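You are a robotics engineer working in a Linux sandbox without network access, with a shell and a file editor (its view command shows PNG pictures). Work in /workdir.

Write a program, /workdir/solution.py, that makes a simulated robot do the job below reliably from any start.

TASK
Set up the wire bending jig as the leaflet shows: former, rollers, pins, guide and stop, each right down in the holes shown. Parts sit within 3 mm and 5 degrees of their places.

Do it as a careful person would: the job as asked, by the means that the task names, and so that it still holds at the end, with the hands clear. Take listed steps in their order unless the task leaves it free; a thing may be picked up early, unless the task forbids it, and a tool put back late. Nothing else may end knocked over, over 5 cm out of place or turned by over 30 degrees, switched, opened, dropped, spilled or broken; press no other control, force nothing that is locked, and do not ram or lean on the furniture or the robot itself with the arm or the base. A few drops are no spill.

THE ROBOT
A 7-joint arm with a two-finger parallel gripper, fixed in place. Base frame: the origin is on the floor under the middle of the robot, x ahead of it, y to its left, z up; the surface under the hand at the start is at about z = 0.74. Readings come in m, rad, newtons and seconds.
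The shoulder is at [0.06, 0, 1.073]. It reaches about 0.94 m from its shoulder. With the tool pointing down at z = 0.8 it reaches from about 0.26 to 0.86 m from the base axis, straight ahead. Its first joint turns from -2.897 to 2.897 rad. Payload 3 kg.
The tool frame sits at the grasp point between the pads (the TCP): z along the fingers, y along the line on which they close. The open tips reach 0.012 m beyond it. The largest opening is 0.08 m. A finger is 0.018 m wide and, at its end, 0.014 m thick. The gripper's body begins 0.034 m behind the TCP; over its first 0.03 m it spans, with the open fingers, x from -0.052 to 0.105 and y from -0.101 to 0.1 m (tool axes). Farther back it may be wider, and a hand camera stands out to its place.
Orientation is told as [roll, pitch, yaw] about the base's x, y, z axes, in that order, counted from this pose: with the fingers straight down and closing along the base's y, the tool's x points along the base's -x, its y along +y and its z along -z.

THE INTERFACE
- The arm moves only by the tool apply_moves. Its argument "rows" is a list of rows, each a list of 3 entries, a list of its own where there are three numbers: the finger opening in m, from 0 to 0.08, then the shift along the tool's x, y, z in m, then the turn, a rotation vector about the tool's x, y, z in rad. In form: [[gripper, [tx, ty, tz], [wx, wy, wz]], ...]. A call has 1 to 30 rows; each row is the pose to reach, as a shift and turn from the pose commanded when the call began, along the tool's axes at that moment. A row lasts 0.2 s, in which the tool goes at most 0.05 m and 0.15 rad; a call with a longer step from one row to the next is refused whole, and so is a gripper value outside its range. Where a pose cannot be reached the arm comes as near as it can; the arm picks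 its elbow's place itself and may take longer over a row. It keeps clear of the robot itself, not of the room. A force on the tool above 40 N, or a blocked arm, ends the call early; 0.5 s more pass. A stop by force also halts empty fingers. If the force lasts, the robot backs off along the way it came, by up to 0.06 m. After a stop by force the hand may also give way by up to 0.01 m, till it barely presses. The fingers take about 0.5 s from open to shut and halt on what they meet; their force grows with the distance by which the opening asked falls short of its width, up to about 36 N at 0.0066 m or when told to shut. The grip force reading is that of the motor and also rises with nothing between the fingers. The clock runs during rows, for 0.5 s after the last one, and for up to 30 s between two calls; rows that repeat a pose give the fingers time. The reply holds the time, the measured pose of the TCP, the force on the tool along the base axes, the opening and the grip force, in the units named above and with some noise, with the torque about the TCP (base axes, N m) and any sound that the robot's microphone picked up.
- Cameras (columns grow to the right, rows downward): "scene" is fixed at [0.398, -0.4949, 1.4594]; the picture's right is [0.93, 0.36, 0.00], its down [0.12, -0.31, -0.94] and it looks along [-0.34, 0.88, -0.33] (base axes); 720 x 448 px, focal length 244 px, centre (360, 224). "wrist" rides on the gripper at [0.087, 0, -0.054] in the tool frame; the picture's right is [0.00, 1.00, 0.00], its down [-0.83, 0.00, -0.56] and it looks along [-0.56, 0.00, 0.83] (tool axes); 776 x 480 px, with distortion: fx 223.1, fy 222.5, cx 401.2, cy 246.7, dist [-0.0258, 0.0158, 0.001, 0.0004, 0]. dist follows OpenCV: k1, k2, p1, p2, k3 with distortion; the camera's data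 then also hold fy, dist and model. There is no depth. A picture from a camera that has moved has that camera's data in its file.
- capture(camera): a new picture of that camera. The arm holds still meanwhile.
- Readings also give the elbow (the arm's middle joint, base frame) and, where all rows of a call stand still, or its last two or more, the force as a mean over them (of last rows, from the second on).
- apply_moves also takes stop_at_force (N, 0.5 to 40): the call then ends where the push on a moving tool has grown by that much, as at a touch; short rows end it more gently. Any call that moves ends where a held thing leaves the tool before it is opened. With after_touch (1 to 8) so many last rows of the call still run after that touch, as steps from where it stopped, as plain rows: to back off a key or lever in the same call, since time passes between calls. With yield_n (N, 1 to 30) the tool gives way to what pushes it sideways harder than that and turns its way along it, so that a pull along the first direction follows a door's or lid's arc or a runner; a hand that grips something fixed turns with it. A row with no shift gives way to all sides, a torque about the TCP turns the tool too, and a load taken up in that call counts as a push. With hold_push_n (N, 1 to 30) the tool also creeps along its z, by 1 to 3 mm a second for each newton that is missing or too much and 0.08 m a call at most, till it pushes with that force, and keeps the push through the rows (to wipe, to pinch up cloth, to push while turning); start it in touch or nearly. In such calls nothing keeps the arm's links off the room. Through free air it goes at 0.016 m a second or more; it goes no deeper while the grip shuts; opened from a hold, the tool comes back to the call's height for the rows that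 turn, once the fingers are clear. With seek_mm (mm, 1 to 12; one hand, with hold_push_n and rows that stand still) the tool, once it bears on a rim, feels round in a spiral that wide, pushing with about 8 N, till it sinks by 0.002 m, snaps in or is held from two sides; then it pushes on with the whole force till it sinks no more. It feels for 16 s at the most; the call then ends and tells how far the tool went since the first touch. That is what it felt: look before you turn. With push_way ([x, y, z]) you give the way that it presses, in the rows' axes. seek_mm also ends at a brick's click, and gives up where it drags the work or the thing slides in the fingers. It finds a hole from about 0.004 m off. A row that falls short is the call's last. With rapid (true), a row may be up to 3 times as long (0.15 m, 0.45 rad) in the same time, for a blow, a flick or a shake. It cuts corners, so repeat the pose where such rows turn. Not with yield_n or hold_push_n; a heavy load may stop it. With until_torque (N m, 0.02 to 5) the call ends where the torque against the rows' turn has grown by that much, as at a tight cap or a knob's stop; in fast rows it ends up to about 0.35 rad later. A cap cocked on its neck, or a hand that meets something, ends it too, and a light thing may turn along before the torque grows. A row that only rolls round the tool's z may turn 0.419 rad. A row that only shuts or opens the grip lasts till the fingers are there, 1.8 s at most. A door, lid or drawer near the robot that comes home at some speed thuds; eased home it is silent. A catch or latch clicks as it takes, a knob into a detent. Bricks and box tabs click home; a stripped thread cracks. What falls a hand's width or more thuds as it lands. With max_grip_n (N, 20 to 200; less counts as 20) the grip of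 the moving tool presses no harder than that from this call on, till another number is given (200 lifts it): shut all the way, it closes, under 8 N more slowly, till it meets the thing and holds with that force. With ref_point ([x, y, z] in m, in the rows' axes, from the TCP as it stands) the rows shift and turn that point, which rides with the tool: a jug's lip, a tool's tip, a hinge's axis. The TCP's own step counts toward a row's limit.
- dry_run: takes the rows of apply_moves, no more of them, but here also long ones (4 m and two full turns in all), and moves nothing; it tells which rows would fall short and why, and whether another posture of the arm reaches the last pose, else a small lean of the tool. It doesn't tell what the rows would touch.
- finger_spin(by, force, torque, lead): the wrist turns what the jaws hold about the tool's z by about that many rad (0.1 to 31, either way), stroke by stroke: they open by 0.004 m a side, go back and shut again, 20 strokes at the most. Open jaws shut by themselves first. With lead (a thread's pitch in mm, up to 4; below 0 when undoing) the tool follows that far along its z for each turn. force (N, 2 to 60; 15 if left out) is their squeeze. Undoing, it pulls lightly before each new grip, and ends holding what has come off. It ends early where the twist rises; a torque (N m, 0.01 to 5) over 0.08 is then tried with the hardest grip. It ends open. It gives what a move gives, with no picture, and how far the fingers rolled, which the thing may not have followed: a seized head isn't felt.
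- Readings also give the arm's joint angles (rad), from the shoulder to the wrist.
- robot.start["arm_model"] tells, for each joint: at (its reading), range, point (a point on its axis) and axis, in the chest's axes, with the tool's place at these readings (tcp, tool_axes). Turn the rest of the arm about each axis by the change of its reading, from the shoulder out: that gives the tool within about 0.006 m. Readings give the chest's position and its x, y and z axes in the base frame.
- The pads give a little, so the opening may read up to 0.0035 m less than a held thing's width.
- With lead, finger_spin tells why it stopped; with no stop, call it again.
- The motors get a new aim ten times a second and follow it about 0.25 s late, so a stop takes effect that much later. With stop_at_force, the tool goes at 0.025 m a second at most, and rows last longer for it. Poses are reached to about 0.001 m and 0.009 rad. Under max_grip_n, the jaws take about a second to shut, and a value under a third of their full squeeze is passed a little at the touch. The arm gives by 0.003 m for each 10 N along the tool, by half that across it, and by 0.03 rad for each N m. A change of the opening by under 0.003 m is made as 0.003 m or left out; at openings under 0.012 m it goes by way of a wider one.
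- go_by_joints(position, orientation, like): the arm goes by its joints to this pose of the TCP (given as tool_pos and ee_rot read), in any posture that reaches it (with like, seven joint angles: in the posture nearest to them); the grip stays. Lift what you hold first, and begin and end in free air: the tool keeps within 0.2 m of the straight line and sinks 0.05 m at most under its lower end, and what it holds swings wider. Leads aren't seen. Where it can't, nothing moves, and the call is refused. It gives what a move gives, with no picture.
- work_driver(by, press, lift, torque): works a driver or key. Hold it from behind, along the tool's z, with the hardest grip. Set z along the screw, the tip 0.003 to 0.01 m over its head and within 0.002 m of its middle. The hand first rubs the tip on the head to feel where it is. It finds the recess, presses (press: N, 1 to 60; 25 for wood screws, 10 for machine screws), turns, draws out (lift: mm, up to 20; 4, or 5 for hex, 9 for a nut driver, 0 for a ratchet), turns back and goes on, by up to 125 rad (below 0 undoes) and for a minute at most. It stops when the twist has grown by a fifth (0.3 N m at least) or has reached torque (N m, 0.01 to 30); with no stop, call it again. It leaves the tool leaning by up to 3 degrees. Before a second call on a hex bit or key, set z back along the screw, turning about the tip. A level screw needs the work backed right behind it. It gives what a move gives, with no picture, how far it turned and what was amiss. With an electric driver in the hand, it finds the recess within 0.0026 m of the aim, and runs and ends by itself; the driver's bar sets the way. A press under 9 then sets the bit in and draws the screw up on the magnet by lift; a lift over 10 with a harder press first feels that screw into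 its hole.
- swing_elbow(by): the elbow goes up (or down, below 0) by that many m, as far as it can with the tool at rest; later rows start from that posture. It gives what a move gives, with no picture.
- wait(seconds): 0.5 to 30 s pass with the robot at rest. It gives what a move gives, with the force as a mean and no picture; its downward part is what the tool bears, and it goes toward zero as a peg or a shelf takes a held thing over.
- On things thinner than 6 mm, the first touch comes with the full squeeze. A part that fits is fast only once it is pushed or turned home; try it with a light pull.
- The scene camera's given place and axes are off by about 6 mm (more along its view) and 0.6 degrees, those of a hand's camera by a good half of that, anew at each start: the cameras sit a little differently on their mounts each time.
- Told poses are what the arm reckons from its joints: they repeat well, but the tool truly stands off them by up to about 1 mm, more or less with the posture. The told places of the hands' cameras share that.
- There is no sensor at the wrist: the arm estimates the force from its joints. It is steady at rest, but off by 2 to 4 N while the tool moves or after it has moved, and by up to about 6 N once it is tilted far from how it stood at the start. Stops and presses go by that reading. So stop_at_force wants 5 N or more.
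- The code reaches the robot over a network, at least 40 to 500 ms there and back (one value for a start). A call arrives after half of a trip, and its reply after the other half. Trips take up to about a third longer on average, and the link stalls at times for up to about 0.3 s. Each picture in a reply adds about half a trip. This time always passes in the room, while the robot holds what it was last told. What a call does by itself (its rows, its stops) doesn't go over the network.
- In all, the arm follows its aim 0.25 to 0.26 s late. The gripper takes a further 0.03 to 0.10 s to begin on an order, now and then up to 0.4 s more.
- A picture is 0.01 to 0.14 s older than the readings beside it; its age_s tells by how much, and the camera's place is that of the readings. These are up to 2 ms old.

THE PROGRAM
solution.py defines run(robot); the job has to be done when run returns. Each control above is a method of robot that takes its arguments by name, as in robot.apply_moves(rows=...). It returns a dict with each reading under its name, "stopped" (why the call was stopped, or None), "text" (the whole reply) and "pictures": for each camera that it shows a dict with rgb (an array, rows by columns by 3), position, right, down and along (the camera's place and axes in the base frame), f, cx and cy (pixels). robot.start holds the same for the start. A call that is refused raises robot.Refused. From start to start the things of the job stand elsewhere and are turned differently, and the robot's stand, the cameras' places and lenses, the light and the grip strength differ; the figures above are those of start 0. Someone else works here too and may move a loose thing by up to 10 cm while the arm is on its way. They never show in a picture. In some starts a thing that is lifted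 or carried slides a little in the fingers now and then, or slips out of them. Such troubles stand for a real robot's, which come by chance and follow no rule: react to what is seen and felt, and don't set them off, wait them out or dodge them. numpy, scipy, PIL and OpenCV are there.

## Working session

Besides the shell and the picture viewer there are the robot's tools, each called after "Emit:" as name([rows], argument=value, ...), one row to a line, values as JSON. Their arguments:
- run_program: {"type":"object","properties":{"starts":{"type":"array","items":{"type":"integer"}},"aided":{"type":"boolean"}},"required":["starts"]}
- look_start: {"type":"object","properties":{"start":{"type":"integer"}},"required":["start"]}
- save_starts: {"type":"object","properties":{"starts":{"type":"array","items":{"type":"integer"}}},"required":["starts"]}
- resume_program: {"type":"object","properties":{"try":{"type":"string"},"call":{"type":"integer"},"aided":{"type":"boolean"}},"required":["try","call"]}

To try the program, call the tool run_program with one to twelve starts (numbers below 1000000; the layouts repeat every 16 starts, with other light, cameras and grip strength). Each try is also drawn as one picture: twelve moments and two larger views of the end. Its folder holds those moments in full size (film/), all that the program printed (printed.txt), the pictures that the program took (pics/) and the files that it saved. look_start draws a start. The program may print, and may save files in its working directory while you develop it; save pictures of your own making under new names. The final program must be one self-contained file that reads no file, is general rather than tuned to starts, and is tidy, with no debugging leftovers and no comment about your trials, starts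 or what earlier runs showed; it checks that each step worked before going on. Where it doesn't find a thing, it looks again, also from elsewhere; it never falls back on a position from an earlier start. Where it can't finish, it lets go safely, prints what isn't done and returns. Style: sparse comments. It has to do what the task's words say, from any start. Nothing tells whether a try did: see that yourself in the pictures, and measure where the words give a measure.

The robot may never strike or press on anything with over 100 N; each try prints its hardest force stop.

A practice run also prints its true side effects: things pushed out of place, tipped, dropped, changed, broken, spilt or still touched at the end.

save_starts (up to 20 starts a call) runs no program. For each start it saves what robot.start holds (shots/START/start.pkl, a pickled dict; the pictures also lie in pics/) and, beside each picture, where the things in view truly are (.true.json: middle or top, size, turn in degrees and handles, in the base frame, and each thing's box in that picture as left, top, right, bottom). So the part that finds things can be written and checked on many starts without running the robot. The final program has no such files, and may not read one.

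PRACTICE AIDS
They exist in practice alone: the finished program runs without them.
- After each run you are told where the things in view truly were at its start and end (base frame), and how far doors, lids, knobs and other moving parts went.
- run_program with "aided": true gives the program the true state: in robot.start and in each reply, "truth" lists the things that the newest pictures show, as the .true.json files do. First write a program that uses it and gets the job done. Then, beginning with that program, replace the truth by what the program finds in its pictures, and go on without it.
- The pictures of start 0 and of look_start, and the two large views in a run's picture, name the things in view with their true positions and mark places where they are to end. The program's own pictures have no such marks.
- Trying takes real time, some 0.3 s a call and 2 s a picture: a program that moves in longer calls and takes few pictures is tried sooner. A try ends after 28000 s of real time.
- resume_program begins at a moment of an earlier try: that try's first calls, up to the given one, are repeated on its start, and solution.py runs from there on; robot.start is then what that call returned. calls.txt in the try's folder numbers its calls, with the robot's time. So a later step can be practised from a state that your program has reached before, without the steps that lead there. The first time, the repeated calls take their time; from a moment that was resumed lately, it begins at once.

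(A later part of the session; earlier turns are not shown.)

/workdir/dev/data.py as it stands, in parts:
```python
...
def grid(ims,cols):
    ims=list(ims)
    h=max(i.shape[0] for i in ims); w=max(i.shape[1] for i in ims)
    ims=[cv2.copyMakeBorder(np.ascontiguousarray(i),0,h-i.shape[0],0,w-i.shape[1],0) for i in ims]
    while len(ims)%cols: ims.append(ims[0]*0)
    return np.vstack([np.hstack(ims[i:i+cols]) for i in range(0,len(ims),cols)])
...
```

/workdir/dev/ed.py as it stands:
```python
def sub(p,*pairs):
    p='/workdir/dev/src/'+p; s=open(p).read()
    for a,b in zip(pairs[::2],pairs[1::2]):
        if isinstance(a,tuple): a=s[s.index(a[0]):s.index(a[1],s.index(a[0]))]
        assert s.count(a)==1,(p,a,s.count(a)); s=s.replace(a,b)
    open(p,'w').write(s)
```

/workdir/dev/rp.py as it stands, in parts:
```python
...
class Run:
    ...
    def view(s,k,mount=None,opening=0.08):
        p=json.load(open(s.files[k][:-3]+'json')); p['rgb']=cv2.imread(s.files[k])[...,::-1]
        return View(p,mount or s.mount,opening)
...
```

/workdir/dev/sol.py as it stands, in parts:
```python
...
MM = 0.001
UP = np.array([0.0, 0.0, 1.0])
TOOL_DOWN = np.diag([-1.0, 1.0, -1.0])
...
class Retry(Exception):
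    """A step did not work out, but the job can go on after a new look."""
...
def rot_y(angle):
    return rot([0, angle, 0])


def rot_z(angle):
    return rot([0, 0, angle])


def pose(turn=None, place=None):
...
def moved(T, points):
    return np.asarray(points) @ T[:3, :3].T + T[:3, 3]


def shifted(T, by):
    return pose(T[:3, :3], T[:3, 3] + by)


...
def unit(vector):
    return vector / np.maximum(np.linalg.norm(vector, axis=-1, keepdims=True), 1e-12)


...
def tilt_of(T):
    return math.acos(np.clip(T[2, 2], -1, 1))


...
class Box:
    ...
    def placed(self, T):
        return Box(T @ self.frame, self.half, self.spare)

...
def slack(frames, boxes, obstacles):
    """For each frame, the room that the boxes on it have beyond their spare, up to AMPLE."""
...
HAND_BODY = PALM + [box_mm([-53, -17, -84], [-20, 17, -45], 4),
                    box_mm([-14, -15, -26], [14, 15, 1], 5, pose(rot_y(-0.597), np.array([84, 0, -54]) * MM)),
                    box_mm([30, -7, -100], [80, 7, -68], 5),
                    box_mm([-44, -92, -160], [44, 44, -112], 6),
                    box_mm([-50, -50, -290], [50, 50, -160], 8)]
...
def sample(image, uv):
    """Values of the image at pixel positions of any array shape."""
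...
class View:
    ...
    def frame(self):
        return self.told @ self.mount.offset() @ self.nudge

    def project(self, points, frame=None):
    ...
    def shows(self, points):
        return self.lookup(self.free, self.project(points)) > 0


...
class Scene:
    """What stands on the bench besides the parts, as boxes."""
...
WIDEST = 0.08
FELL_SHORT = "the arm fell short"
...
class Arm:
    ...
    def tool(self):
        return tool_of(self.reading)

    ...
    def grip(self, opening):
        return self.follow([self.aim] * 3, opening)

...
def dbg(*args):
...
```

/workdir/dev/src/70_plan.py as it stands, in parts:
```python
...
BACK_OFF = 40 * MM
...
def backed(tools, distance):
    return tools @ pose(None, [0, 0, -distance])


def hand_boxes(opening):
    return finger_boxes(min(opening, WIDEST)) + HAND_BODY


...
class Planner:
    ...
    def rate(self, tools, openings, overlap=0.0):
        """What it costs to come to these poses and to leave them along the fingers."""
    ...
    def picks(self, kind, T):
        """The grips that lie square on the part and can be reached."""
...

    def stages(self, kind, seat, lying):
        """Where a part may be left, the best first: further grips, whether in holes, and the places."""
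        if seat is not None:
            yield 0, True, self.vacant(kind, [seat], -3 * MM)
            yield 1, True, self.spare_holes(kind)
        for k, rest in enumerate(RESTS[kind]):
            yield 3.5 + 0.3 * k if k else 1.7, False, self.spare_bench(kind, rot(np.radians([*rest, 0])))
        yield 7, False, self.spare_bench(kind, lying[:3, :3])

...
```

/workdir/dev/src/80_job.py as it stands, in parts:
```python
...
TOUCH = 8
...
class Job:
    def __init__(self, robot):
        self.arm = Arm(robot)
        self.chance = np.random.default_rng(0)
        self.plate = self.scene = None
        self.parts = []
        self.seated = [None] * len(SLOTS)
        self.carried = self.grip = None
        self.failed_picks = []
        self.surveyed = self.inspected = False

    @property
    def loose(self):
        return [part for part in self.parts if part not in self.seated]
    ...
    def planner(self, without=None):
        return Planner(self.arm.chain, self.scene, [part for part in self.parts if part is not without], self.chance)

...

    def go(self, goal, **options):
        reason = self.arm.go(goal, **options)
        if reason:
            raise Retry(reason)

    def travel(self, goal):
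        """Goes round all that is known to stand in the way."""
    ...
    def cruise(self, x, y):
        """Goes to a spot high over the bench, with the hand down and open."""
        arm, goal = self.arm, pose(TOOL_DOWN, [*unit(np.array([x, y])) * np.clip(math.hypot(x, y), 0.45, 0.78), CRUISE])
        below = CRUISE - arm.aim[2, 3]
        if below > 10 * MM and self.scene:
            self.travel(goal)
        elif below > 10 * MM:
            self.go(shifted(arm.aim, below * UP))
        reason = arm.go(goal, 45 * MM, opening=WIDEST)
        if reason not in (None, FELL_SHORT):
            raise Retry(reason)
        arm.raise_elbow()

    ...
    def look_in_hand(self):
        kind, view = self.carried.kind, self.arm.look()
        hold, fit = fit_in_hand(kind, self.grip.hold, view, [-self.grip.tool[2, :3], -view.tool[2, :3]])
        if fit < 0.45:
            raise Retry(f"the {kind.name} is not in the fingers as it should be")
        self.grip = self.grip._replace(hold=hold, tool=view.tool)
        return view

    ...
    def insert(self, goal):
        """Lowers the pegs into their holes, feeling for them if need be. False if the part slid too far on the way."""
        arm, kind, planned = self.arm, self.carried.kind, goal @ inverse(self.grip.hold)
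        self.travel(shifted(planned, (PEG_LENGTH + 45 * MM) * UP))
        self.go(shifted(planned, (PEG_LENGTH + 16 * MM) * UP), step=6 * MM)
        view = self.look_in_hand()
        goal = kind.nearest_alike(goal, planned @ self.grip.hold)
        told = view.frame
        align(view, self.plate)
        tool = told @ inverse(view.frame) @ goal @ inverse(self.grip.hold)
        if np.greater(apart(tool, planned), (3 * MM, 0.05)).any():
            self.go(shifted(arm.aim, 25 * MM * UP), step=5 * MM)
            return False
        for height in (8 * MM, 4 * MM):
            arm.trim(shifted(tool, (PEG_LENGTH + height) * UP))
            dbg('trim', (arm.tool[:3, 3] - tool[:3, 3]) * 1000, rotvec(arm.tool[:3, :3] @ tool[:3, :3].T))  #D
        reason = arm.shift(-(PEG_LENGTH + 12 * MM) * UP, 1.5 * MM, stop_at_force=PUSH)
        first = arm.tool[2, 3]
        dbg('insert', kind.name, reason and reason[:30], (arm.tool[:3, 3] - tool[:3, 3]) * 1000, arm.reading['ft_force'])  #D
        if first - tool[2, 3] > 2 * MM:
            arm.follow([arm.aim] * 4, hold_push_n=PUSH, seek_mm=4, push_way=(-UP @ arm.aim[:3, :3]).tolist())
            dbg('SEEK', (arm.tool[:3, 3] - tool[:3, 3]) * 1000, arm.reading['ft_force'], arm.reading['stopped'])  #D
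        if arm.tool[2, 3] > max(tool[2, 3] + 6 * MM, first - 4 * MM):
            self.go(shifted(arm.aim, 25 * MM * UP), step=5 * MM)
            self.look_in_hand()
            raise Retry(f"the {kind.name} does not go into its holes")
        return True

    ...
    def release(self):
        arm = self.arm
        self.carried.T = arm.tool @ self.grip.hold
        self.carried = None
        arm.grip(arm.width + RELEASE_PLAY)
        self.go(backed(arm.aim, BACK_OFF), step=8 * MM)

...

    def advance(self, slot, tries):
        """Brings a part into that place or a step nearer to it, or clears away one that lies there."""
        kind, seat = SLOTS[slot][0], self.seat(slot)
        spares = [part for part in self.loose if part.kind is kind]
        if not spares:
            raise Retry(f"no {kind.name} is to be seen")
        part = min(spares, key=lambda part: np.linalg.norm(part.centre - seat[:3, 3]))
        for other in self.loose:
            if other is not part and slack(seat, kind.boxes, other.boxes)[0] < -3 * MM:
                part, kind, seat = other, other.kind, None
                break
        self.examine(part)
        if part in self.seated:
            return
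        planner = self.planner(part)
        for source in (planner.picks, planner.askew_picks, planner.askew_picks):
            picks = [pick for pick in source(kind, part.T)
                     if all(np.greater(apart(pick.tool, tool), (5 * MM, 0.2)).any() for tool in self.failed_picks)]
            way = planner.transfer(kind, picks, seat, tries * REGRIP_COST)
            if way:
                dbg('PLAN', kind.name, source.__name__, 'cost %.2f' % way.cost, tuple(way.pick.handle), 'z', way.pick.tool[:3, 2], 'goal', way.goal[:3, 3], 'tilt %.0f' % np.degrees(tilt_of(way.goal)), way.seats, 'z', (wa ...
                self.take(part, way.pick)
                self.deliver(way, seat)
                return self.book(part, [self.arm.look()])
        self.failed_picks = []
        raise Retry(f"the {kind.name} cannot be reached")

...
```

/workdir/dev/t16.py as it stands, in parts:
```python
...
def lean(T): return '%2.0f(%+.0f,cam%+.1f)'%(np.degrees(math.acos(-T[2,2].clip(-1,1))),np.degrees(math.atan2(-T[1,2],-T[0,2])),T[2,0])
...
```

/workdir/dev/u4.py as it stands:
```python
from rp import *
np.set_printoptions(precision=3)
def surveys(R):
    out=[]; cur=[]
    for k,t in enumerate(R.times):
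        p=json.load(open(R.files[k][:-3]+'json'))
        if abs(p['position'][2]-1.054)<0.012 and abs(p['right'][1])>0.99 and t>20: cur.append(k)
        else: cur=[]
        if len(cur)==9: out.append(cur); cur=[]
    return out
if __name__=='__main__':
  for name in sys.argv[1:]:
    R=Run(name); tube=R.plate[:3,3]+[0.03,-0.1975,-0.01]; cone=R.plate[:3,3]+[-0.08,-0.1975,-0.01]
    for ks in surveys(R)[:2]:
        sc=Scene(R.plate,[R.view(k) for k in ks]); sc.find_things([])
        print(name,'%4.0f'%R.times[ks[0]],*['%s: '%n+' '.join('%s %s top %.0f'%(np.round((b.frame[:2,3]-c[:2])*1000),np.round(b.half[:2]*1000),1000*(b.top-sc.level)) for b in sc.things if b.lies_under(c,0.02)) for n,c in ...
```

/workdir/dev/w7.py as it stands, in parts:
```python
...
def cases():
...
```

View /workdir/v/a.png

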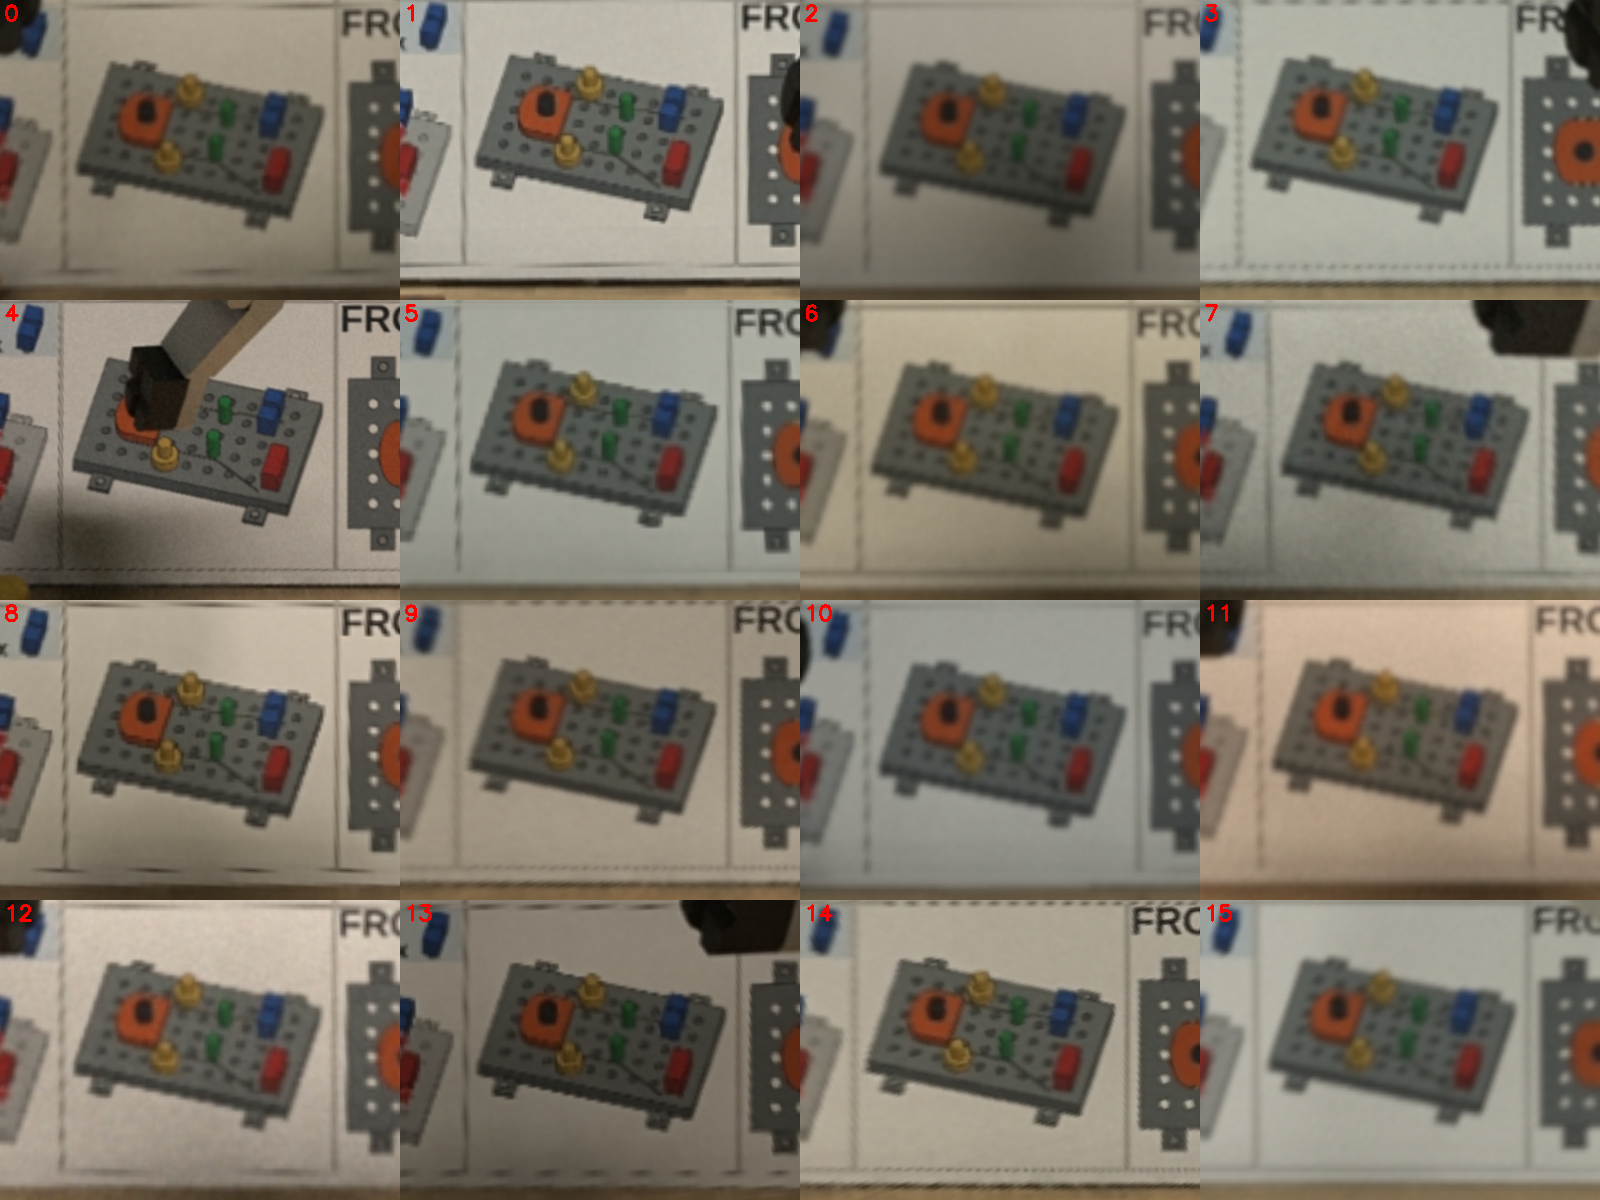

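```bash
cd /workdir && rm -f v/a.png; cat > dev/w12.py <<'EOF'
from rp import *
from u4 import surveys
ims=[]
for name in ('019_start52','019_start56'):
    R=Run(name); ks=surveys(R)[0]; vs=[R.view(k) for k in ks]; sc=Scene(R.plate,vs)
    L=min(sc.leaflets,key=lambda b:abs(b.frame[1,3]-R.plate[1,3]-0.22)+abs(b.frame[0,3]-R.plate[0,3]-0.33))
    F=L.frame@pose(None,[-L.half[0],0,-L.half[2]])
    ys,zs=np.meshgrid(np.arange(-0.06,-0.215,-0.0002),np.arange(0.145,0.02,-0.0002))
    P=moved(F,np.stack([0*ys,ys,zs],-1))
    def worth(k):
        v=R.view(k); sub=P[::40,::40]; e=v.frame[:3,3]-P[300,400]
        return v.shows(sub).mean()**10*abs(unit(e)@F[:3,0])/np.linalg.norm(e)**2
    v=R.view(max(range(len(R.times)),key=worth)); ims.append(sample(v.rgb,v.project(P))[...,::-1].copy())
    us,ws=np.meshgrid(np.arange(-0.14,0.14,0.00036),np.arange(0.11,-0.11,-0.00036))
    P=moved(R.plate,np.stack([us,ws,0*us],-1))
    v=max([R.view(k) for k in range(len(R.times)-6,len(R.times))],key=lambda v:v.shows(P[::40,::40]).mean()**2*unit(v.frame[:3,3]-R.plate[:3,3])[2]**3)
    ims.append(sample(v.rgb,v.project(P))[...,::-1].copy())
cv2.imwrite('v/a.png',grid(ims,2))
EOF
python dev/w12.py
```

```text
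(no output)
```

View /workdir/v/a.png

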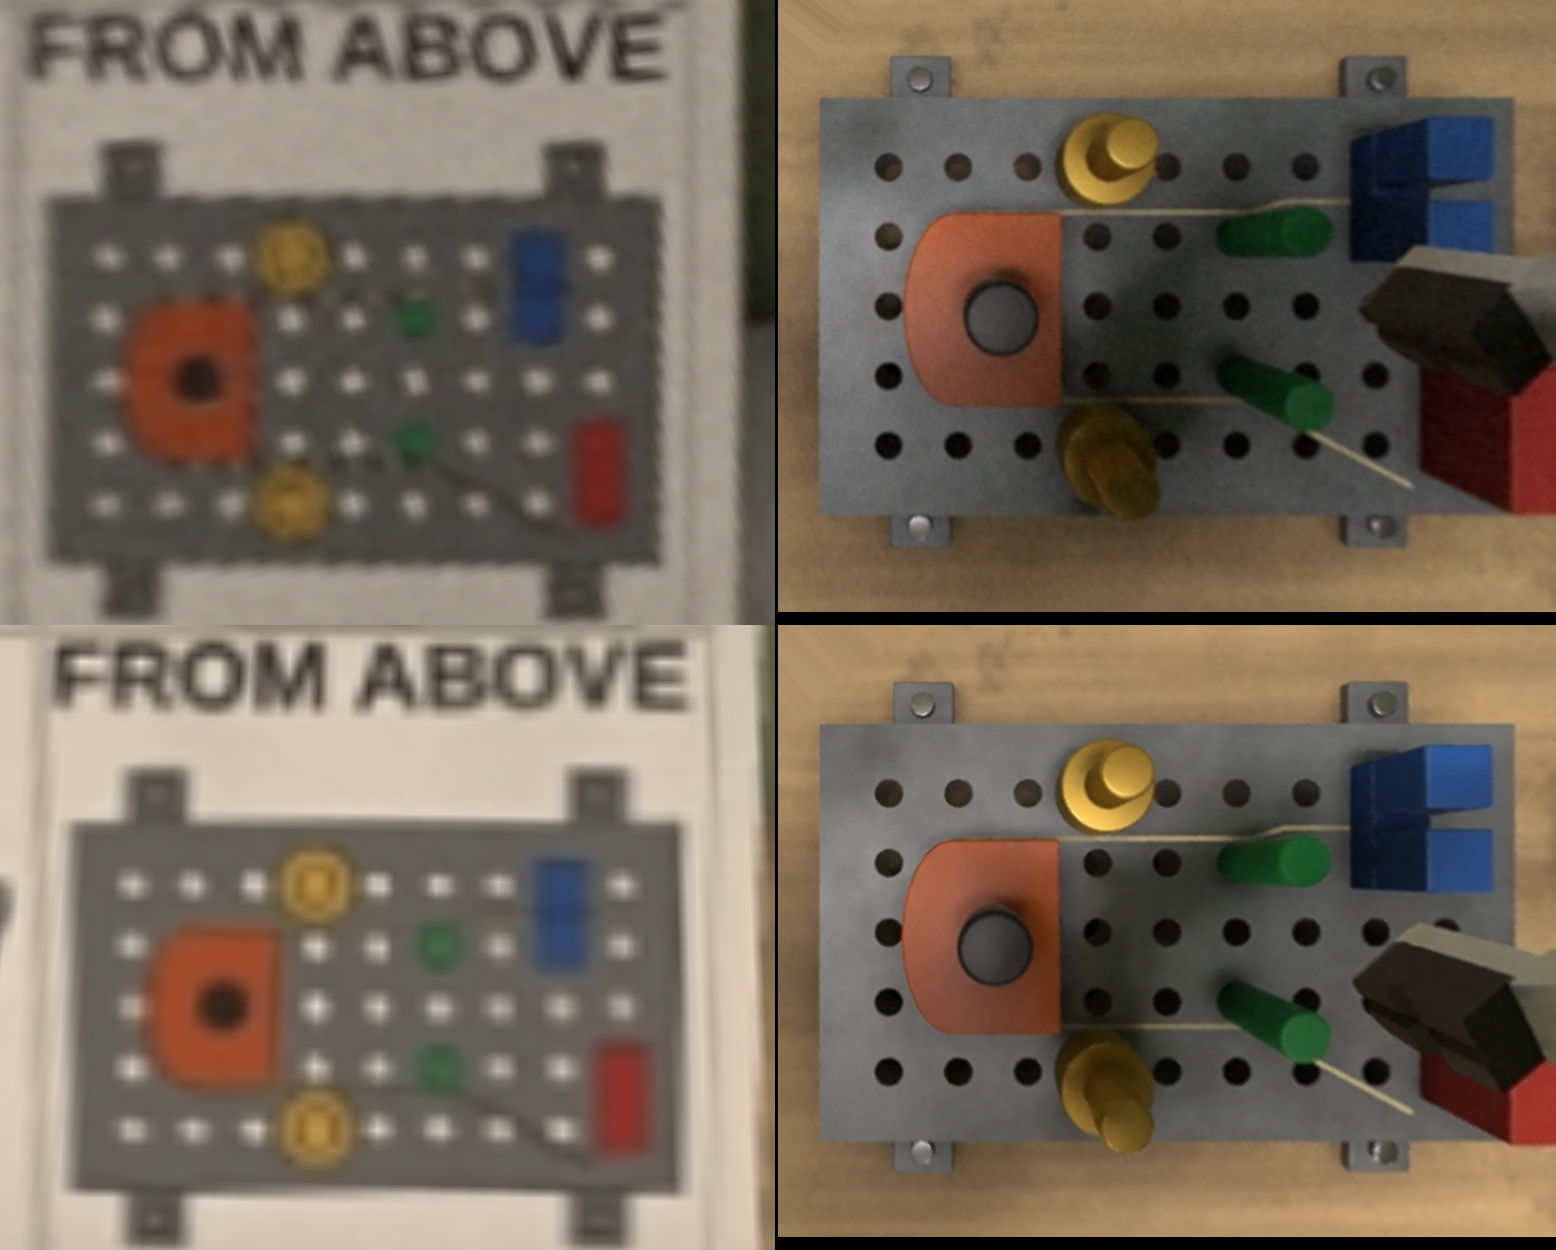

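```bash
cd /workdir && cp -r dev/src /tmp/src_019 && cat > /tmp/e7.py <<'EOF'
import sys; sys.path.insert(0,'dev')
from ed import sub
sub('70_plan.py',
'''    def stages(self''','''    def push(self, kind, T):
        """Poses between which the shut fingers slide a part that cannot be gripped to where it can; else None."""
        points, boxes = moved(T, kind.skin), [box.placed(T) for box in kind.boxes]
        turns = [pose(rot_z(yaw) @ rot_y(pitch) @ TOOL_DOWN)
                 for yaw in np.radians(range(0, 360, 30)) for pitch in (0, -0.35, -0.7)]
        for length, heading in itertools.product((0.035, 0.07, 0.12), self.chance.permutation(24) * math.pi / 12):
            way = rot_z(heading)[:, 0]
            steps = np.linspace(0, length, 8)[:, None] * way
            room = slack([shifted(T, step + 3 * MM * UP) for step in steps], kind.boxes, self.obstacles)
            if room.min() < min(room[0], 0) - MM:
                continue
            tip = moved(T, kind.middle)
            tip = tip - (((tip - points) @ way).max() + 8 * MM) * way
            tip[2] = points[:, 2].min() + 13 * MM
            ends = np.array([shifted(backed(turn, 7 * MM), tip) for turn in turns])
            starts = pose(None, -14 * MM * way) @ ends
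            cost = np.where((slack(starts, hand_boxes(0), boxes) > 0) & (slack(ends, HAND_BODY, boxes) > 0), 0, np.inf)
            for tools in (starts, *(pose(None, step) @ ends for step in steps[1::2])):
                k = np.flatnonzero(np.isfinite(cost))
                cost[k] += self.rate(tools[k], 0 * k)
            if np.isfinite(cost).any() and self.picks(kind, shifted(T, steps[-1])):
                return starts[cost.argmin()], shifted(ends[cost.argmin()], steps[-1])
        return None

    def stages(self''')
sub('80_job.py',
'''    def go(self, goal, **options):
        reason = self.arm.go(goal, **options)
        if reason:
''','''    def go(self, goal, roughly=False, **options):
        reason = self.arm.go(goal, **options)
        if reason and not (roughly and reason == FELL_SHORT):
''',
'''        reason = arm.go(goal, 45 * MM, opening=WIDEST)
        if reason not in (None, FELL_SHORT):
            raise Retry(reason)
''','''        self.go(goal, roughly=True, step=45 * MM, opening=WIDEST)
''',
'self.go(shifted(arm.aim, below * UP))','self.go(shifted(arm.aim, below * UP), roughly=True)',
'self.go(backed(arm.aim, BACK_OFF), step=8 * MM)','self.go(backed(arm.aim, BACK_OFF), roughly=True, step=8 * MM)',
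'''            self.go(shifted(arm.aim, 25 * MM * UP), step=5 * MM)
            self.look_in_hand()''','''            self.go(shifted(arm.aim, 25 * MM * UP), roughly=True, step=5 * MM)
            self.look_in_hand()''',
'''    def advance(self, slot''','''    def nudge(self, start, end):
        arm = self.arm
        arm.grip(0)
        self.travel(backed(start, BACK_OFF))
        if not arm.go(start, 4 * MM, stop_at_force=TOUCH):
            arm.go(end, 4 * MM, stop_at_force=TOUCH)
        dbg('nudged', (arm.tool[:3, 3] - end[:3, 3]) * 1000, arm.reading['stopped'])  #D
        self.go(backed(arm.aim, BACK_OFF), roughly=True, step=8 * MM)

    def advance(self, slot''',
'''        self.failed_picks = []
        raise Retry(f"the {kind.name} cannot be reached")''','''        self.failed_picks = []
        push = planner.push(kind, part.T)
        if push:
            self.nudge(*push)
        raise Retry(f"the {kind.name} could not be gripped where it lay")''')
EOF
python /tmp/e7.py; bash dev/build.sh; cat > dev/w8.py <<'EOF'
from w7 import *
for s,D,sc,pl,kind,T,seat in cases():
    if not pl.picks(kind,T):
        t0=time.time(); p=pl.push(kind,T); c=moved(T,kind.middle)
        print(s,kind.name,'t%.0f'%np.degrees(tilt_of(T)),'r %.2f'%np.hypot(*c[:2]),(c-D['plate'][:3,3]),p and ((p[1][:3,3]-p[0][:3,3])*1000,lean(p[0])),'%.1fs'%(time.time()-t0),flush=True)
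EOF
python dev/w8.py
```

```text
18 roller t111 r 0.78 [ 0.04 -0.11  0.01] (array([-81.14,  21.74,   0.  ]), '20(+90,cam-0.3)') 1.5s
20 roller t111 r 0.90 [ 0.13 -0.2  -0.01] None 0.5s
26 stop t90 r 1.02 [ 0.34 -0.12 -0.01] None 0.4s
26 former t180 r 0.66 [-0.02  0.14  0.01] (array([-49.,   0.,   0.]), ' 0(-180,cam+0.0)') 0.3s
28 roller t111 r 0.78 [ 0.15  0.1  -0.01] None 2.1s
17 guide t90 r 0.91 [ 0.14 -0.17  0.  ] None 0.5s
19 roller t180 r 0.81 [ 0.15 -0.13 -0.  ] None 0.4s
21 roller t111 r 0.77 [ 0.09  0.13 -0.01] (array([ 0., 49.,  0.]), ' 0(-180,cam+0.0)') 0.3s
21 guide t90 r 0.81 [0.12 0.06 0.  ] None 0.5s
21 former t117 r 0.56 [-0.12  0.25  0.01] None 0.3s
21 stop t90 r 0.73 [ 0.06  0.24 -0.01] (array([ 47.33, -12.68,   0.  ]), ' 0(-180,cam+0.0)') 0.2s
23 pin t90 r 0.79 [ 0.16 -0.04 -0.01] (array([  0., -49.,   0.]), ' 0(-180,cam+0.0)') 0.3s
25 stop t180 r 0.70 [-0.01 -0.08  0.01] (array([ 24.5 , -42.44,   0.  ]), ' 0(-180,cam+0.0)') 0.2s
25 pin t180 r 0.81 [ 0.07 -0.18 -0.  ] None 0.3s
29 guide t90 r 0.95 [ 0.27 -0.   -0.01] None 0.5s
31 former t180 r 0.85 [ 0.11 -0.14  0.01] None 0.4s
31 roller t0 r 0.91 [ 0.15 -0.19  0.01] None 0.6s
```

```bash
cd /workdir && cat > dev/w13.py <<'EOF'
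import glob,re,sys,numpy as np
for f in sorted(glob.glob(sys.argv[1]+'/debug.txt')):
    L=open(f).read().split('\n'); plate=None; last=None
    for i,l in enumerate(L):
        if ' plate [' in l: plate=np.array(l.split('[')[1].split(']')[0].split(),float)
        if 'PLAN' in l: last=l.split()[4]
        if 'held thing left' in l and ' off ' in l:
            ex=next((x for x in L[i:] if 'examine '+last in x and 'array' in x),''); pl=next((x for x in L[i:] if 'PLAN' in x),'')
            prev=next(x for x in L[i::-1] if re.search('PLAN|closed|hand score|insert|SEEK|laid',x)).split()[3]
            p=np.array(ex.split('[')[1].split(']')[0].split(','),float) if ex else plate
            print(f[5:16],l.split()[0],last,'after',prev,(p-plate).round(),ex[ex.find('tilt'):][:10],pl.split()[4:8])
EOF
python dev/w13.py 'runs/01[4-9]_start*'
```

```text
017_start34 99.9 former after hand [ 70. 590.  -6.] tilt 27.3' ['former', 'picks', 'cost', '0.96']
017_start34 231.0 roller after closed [ 37. 232.  -1.] tilt 110.5 ['roller', 'picks', 'cost', '9.77']
017_start35 235.2 roller after hand [ 22. 149.  -7.] tilt 0.0') ['roller', 'picks', 'cost', '0.14']
017_start40 111.0 former after hand [ 61. 436.  12.] tilt 0.0') ['former', 'picks', 'cost', '0.02']
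017_start40 499.4 guide after hand [-15. 444.  -2.] tilt 0.0') ['guide', 'picks', 'cost', '0.19']
017_start41 99.3 former after hand [ 60. 444.  -2.] tilt 0.0') ['former', 'picks', 'cost', '0.02']
017_start41 408.7 pin after hand [-104.   90.   -7.] tilt 0.0') ['pin', 'picks', 'cost', '0.07']
017_start41 591.3 stop after hand [-145.  317.  -10.] tilt 90.0' ['stop', 'picks', 'cost', '4.51']
017_start42 154.1 roller after hand [-83. 206.  -9.] tilt 49.1' ['roller', 'picks', 'cost', '0.48']
017_start42 229.2 roller after hand [ 41. 237.  -0.] tilt 111.2 ['roller', 'picks', 'cost', '14.13']
017_start42 530.8 pin after hand [-78.  51. -12.] tilt 90.0' ['pin', 'askew_picks', 'cost', '6.73']
017_start42 907.2 pin after hand [-86. -13.  -7.] tilt 0.0') ['pin', 'picks', 'cost', '0.15']
017_start43 549.0 stop after hand [-231.  387.   -7.] tilt 0.0') ['stop', 'picks', 'cost', '0.33']
018_start38 178.8 roller after hand [ 69. 197.  -7.] tilt 0.0') ['roller', 'picks', 'cost', '0.11']
018_start38 244.1 roller after hand [ 56. 179.  -0.] tilt 111.3 ['roller', 'picks', 'cost', '14.17']
018_start39 179.6 roller after hand [100. 216.  -1.] tilt 109.5 ['roller', 'picks', 'cost', '10.54']
018_start39 240.0 roller after closed [121. 205.   0.] tilt 111.7 ['roller', 'picks', 'cost', '15.08']
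018_start39 540.0 pin after hand [-200.  232.  -13.] tilt 90.0' ['pin', 'picks', 'cost', '1.89']
018_start45 450.8 stop after hand [-218.  226.   -7.] tilt 0.0') ['stop', 'picks', 'cost', '0.30']
018_start53 162.2 former after hand [-184.  -81.   -6.] tilt 0.0') ['former', 'picks', 'cost', '0.02']
019_start50 114.2 former after closed [ 59. 443.  -2.] tilt 0.0') ['former', 'picks', 'cost', '0.02']
019_start50 680.1 stop after hand [115. 505.  -7.] tilt 0.0') ['stop', 'picks', 'cost', '0.36']
019_start52 208.5 roller after hand [ 35. 389.  15.] tilt 180.0 ['roller', 'picks', 'cost', '11.23']
019_start52 375.5 roller after hand [-195.  -54.    0.] tilt 112.6 ['roller', 'picks', 'cost', '23.27']
019_start61 535.0 stop after closed [-250.  438.  -11.] tilt 90.0' ['stop', 'picks', 'cost', '5.75']
019_start63 374.1 guide after closed [-19. 386.  -7.] tilt 43.8' ['guide', 'picks', 'cost', '0.97']
```

```bash
cd /workdir; ls; wc -l dev/src/*.py; cat dev/build.sh; ls runs | tail -15
```

```text
dev
pics
runs
shots
solution.py
start0
v
  184 dev/src/10_head.py
  141 dev/src/20_view.py
  158 dev/src/30_plate.py
   95 dev/src/40_parts.py
  279 dev/src/45_fit.py
  212 dev/src/50_scene.py
  161 dev/src/60_arm.py
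  324 dev/src/70_plan.py
  426 dev/src/80_job.py
 1980 total
#!/bin/bash
# build.sh: development build (with debug); build.sh final: the clean program; build.sh FILE...: with extra files
cd /workdir
cat dev/src/*.py dev/debug.py > dev/sol.py
if [ "$1" = final ]; then cat dev/src/*.py | grep -v '#D$' > solution.py
else cat dev/sol.py "$@" > solution.py; fi
018_start53
018_start58
018_start62
019_start48
019_start50
019_start51
019_start52
019_start54
019_start55
019_start56
019_start57
019_start59
019_start60
019_start61
019_start63
```

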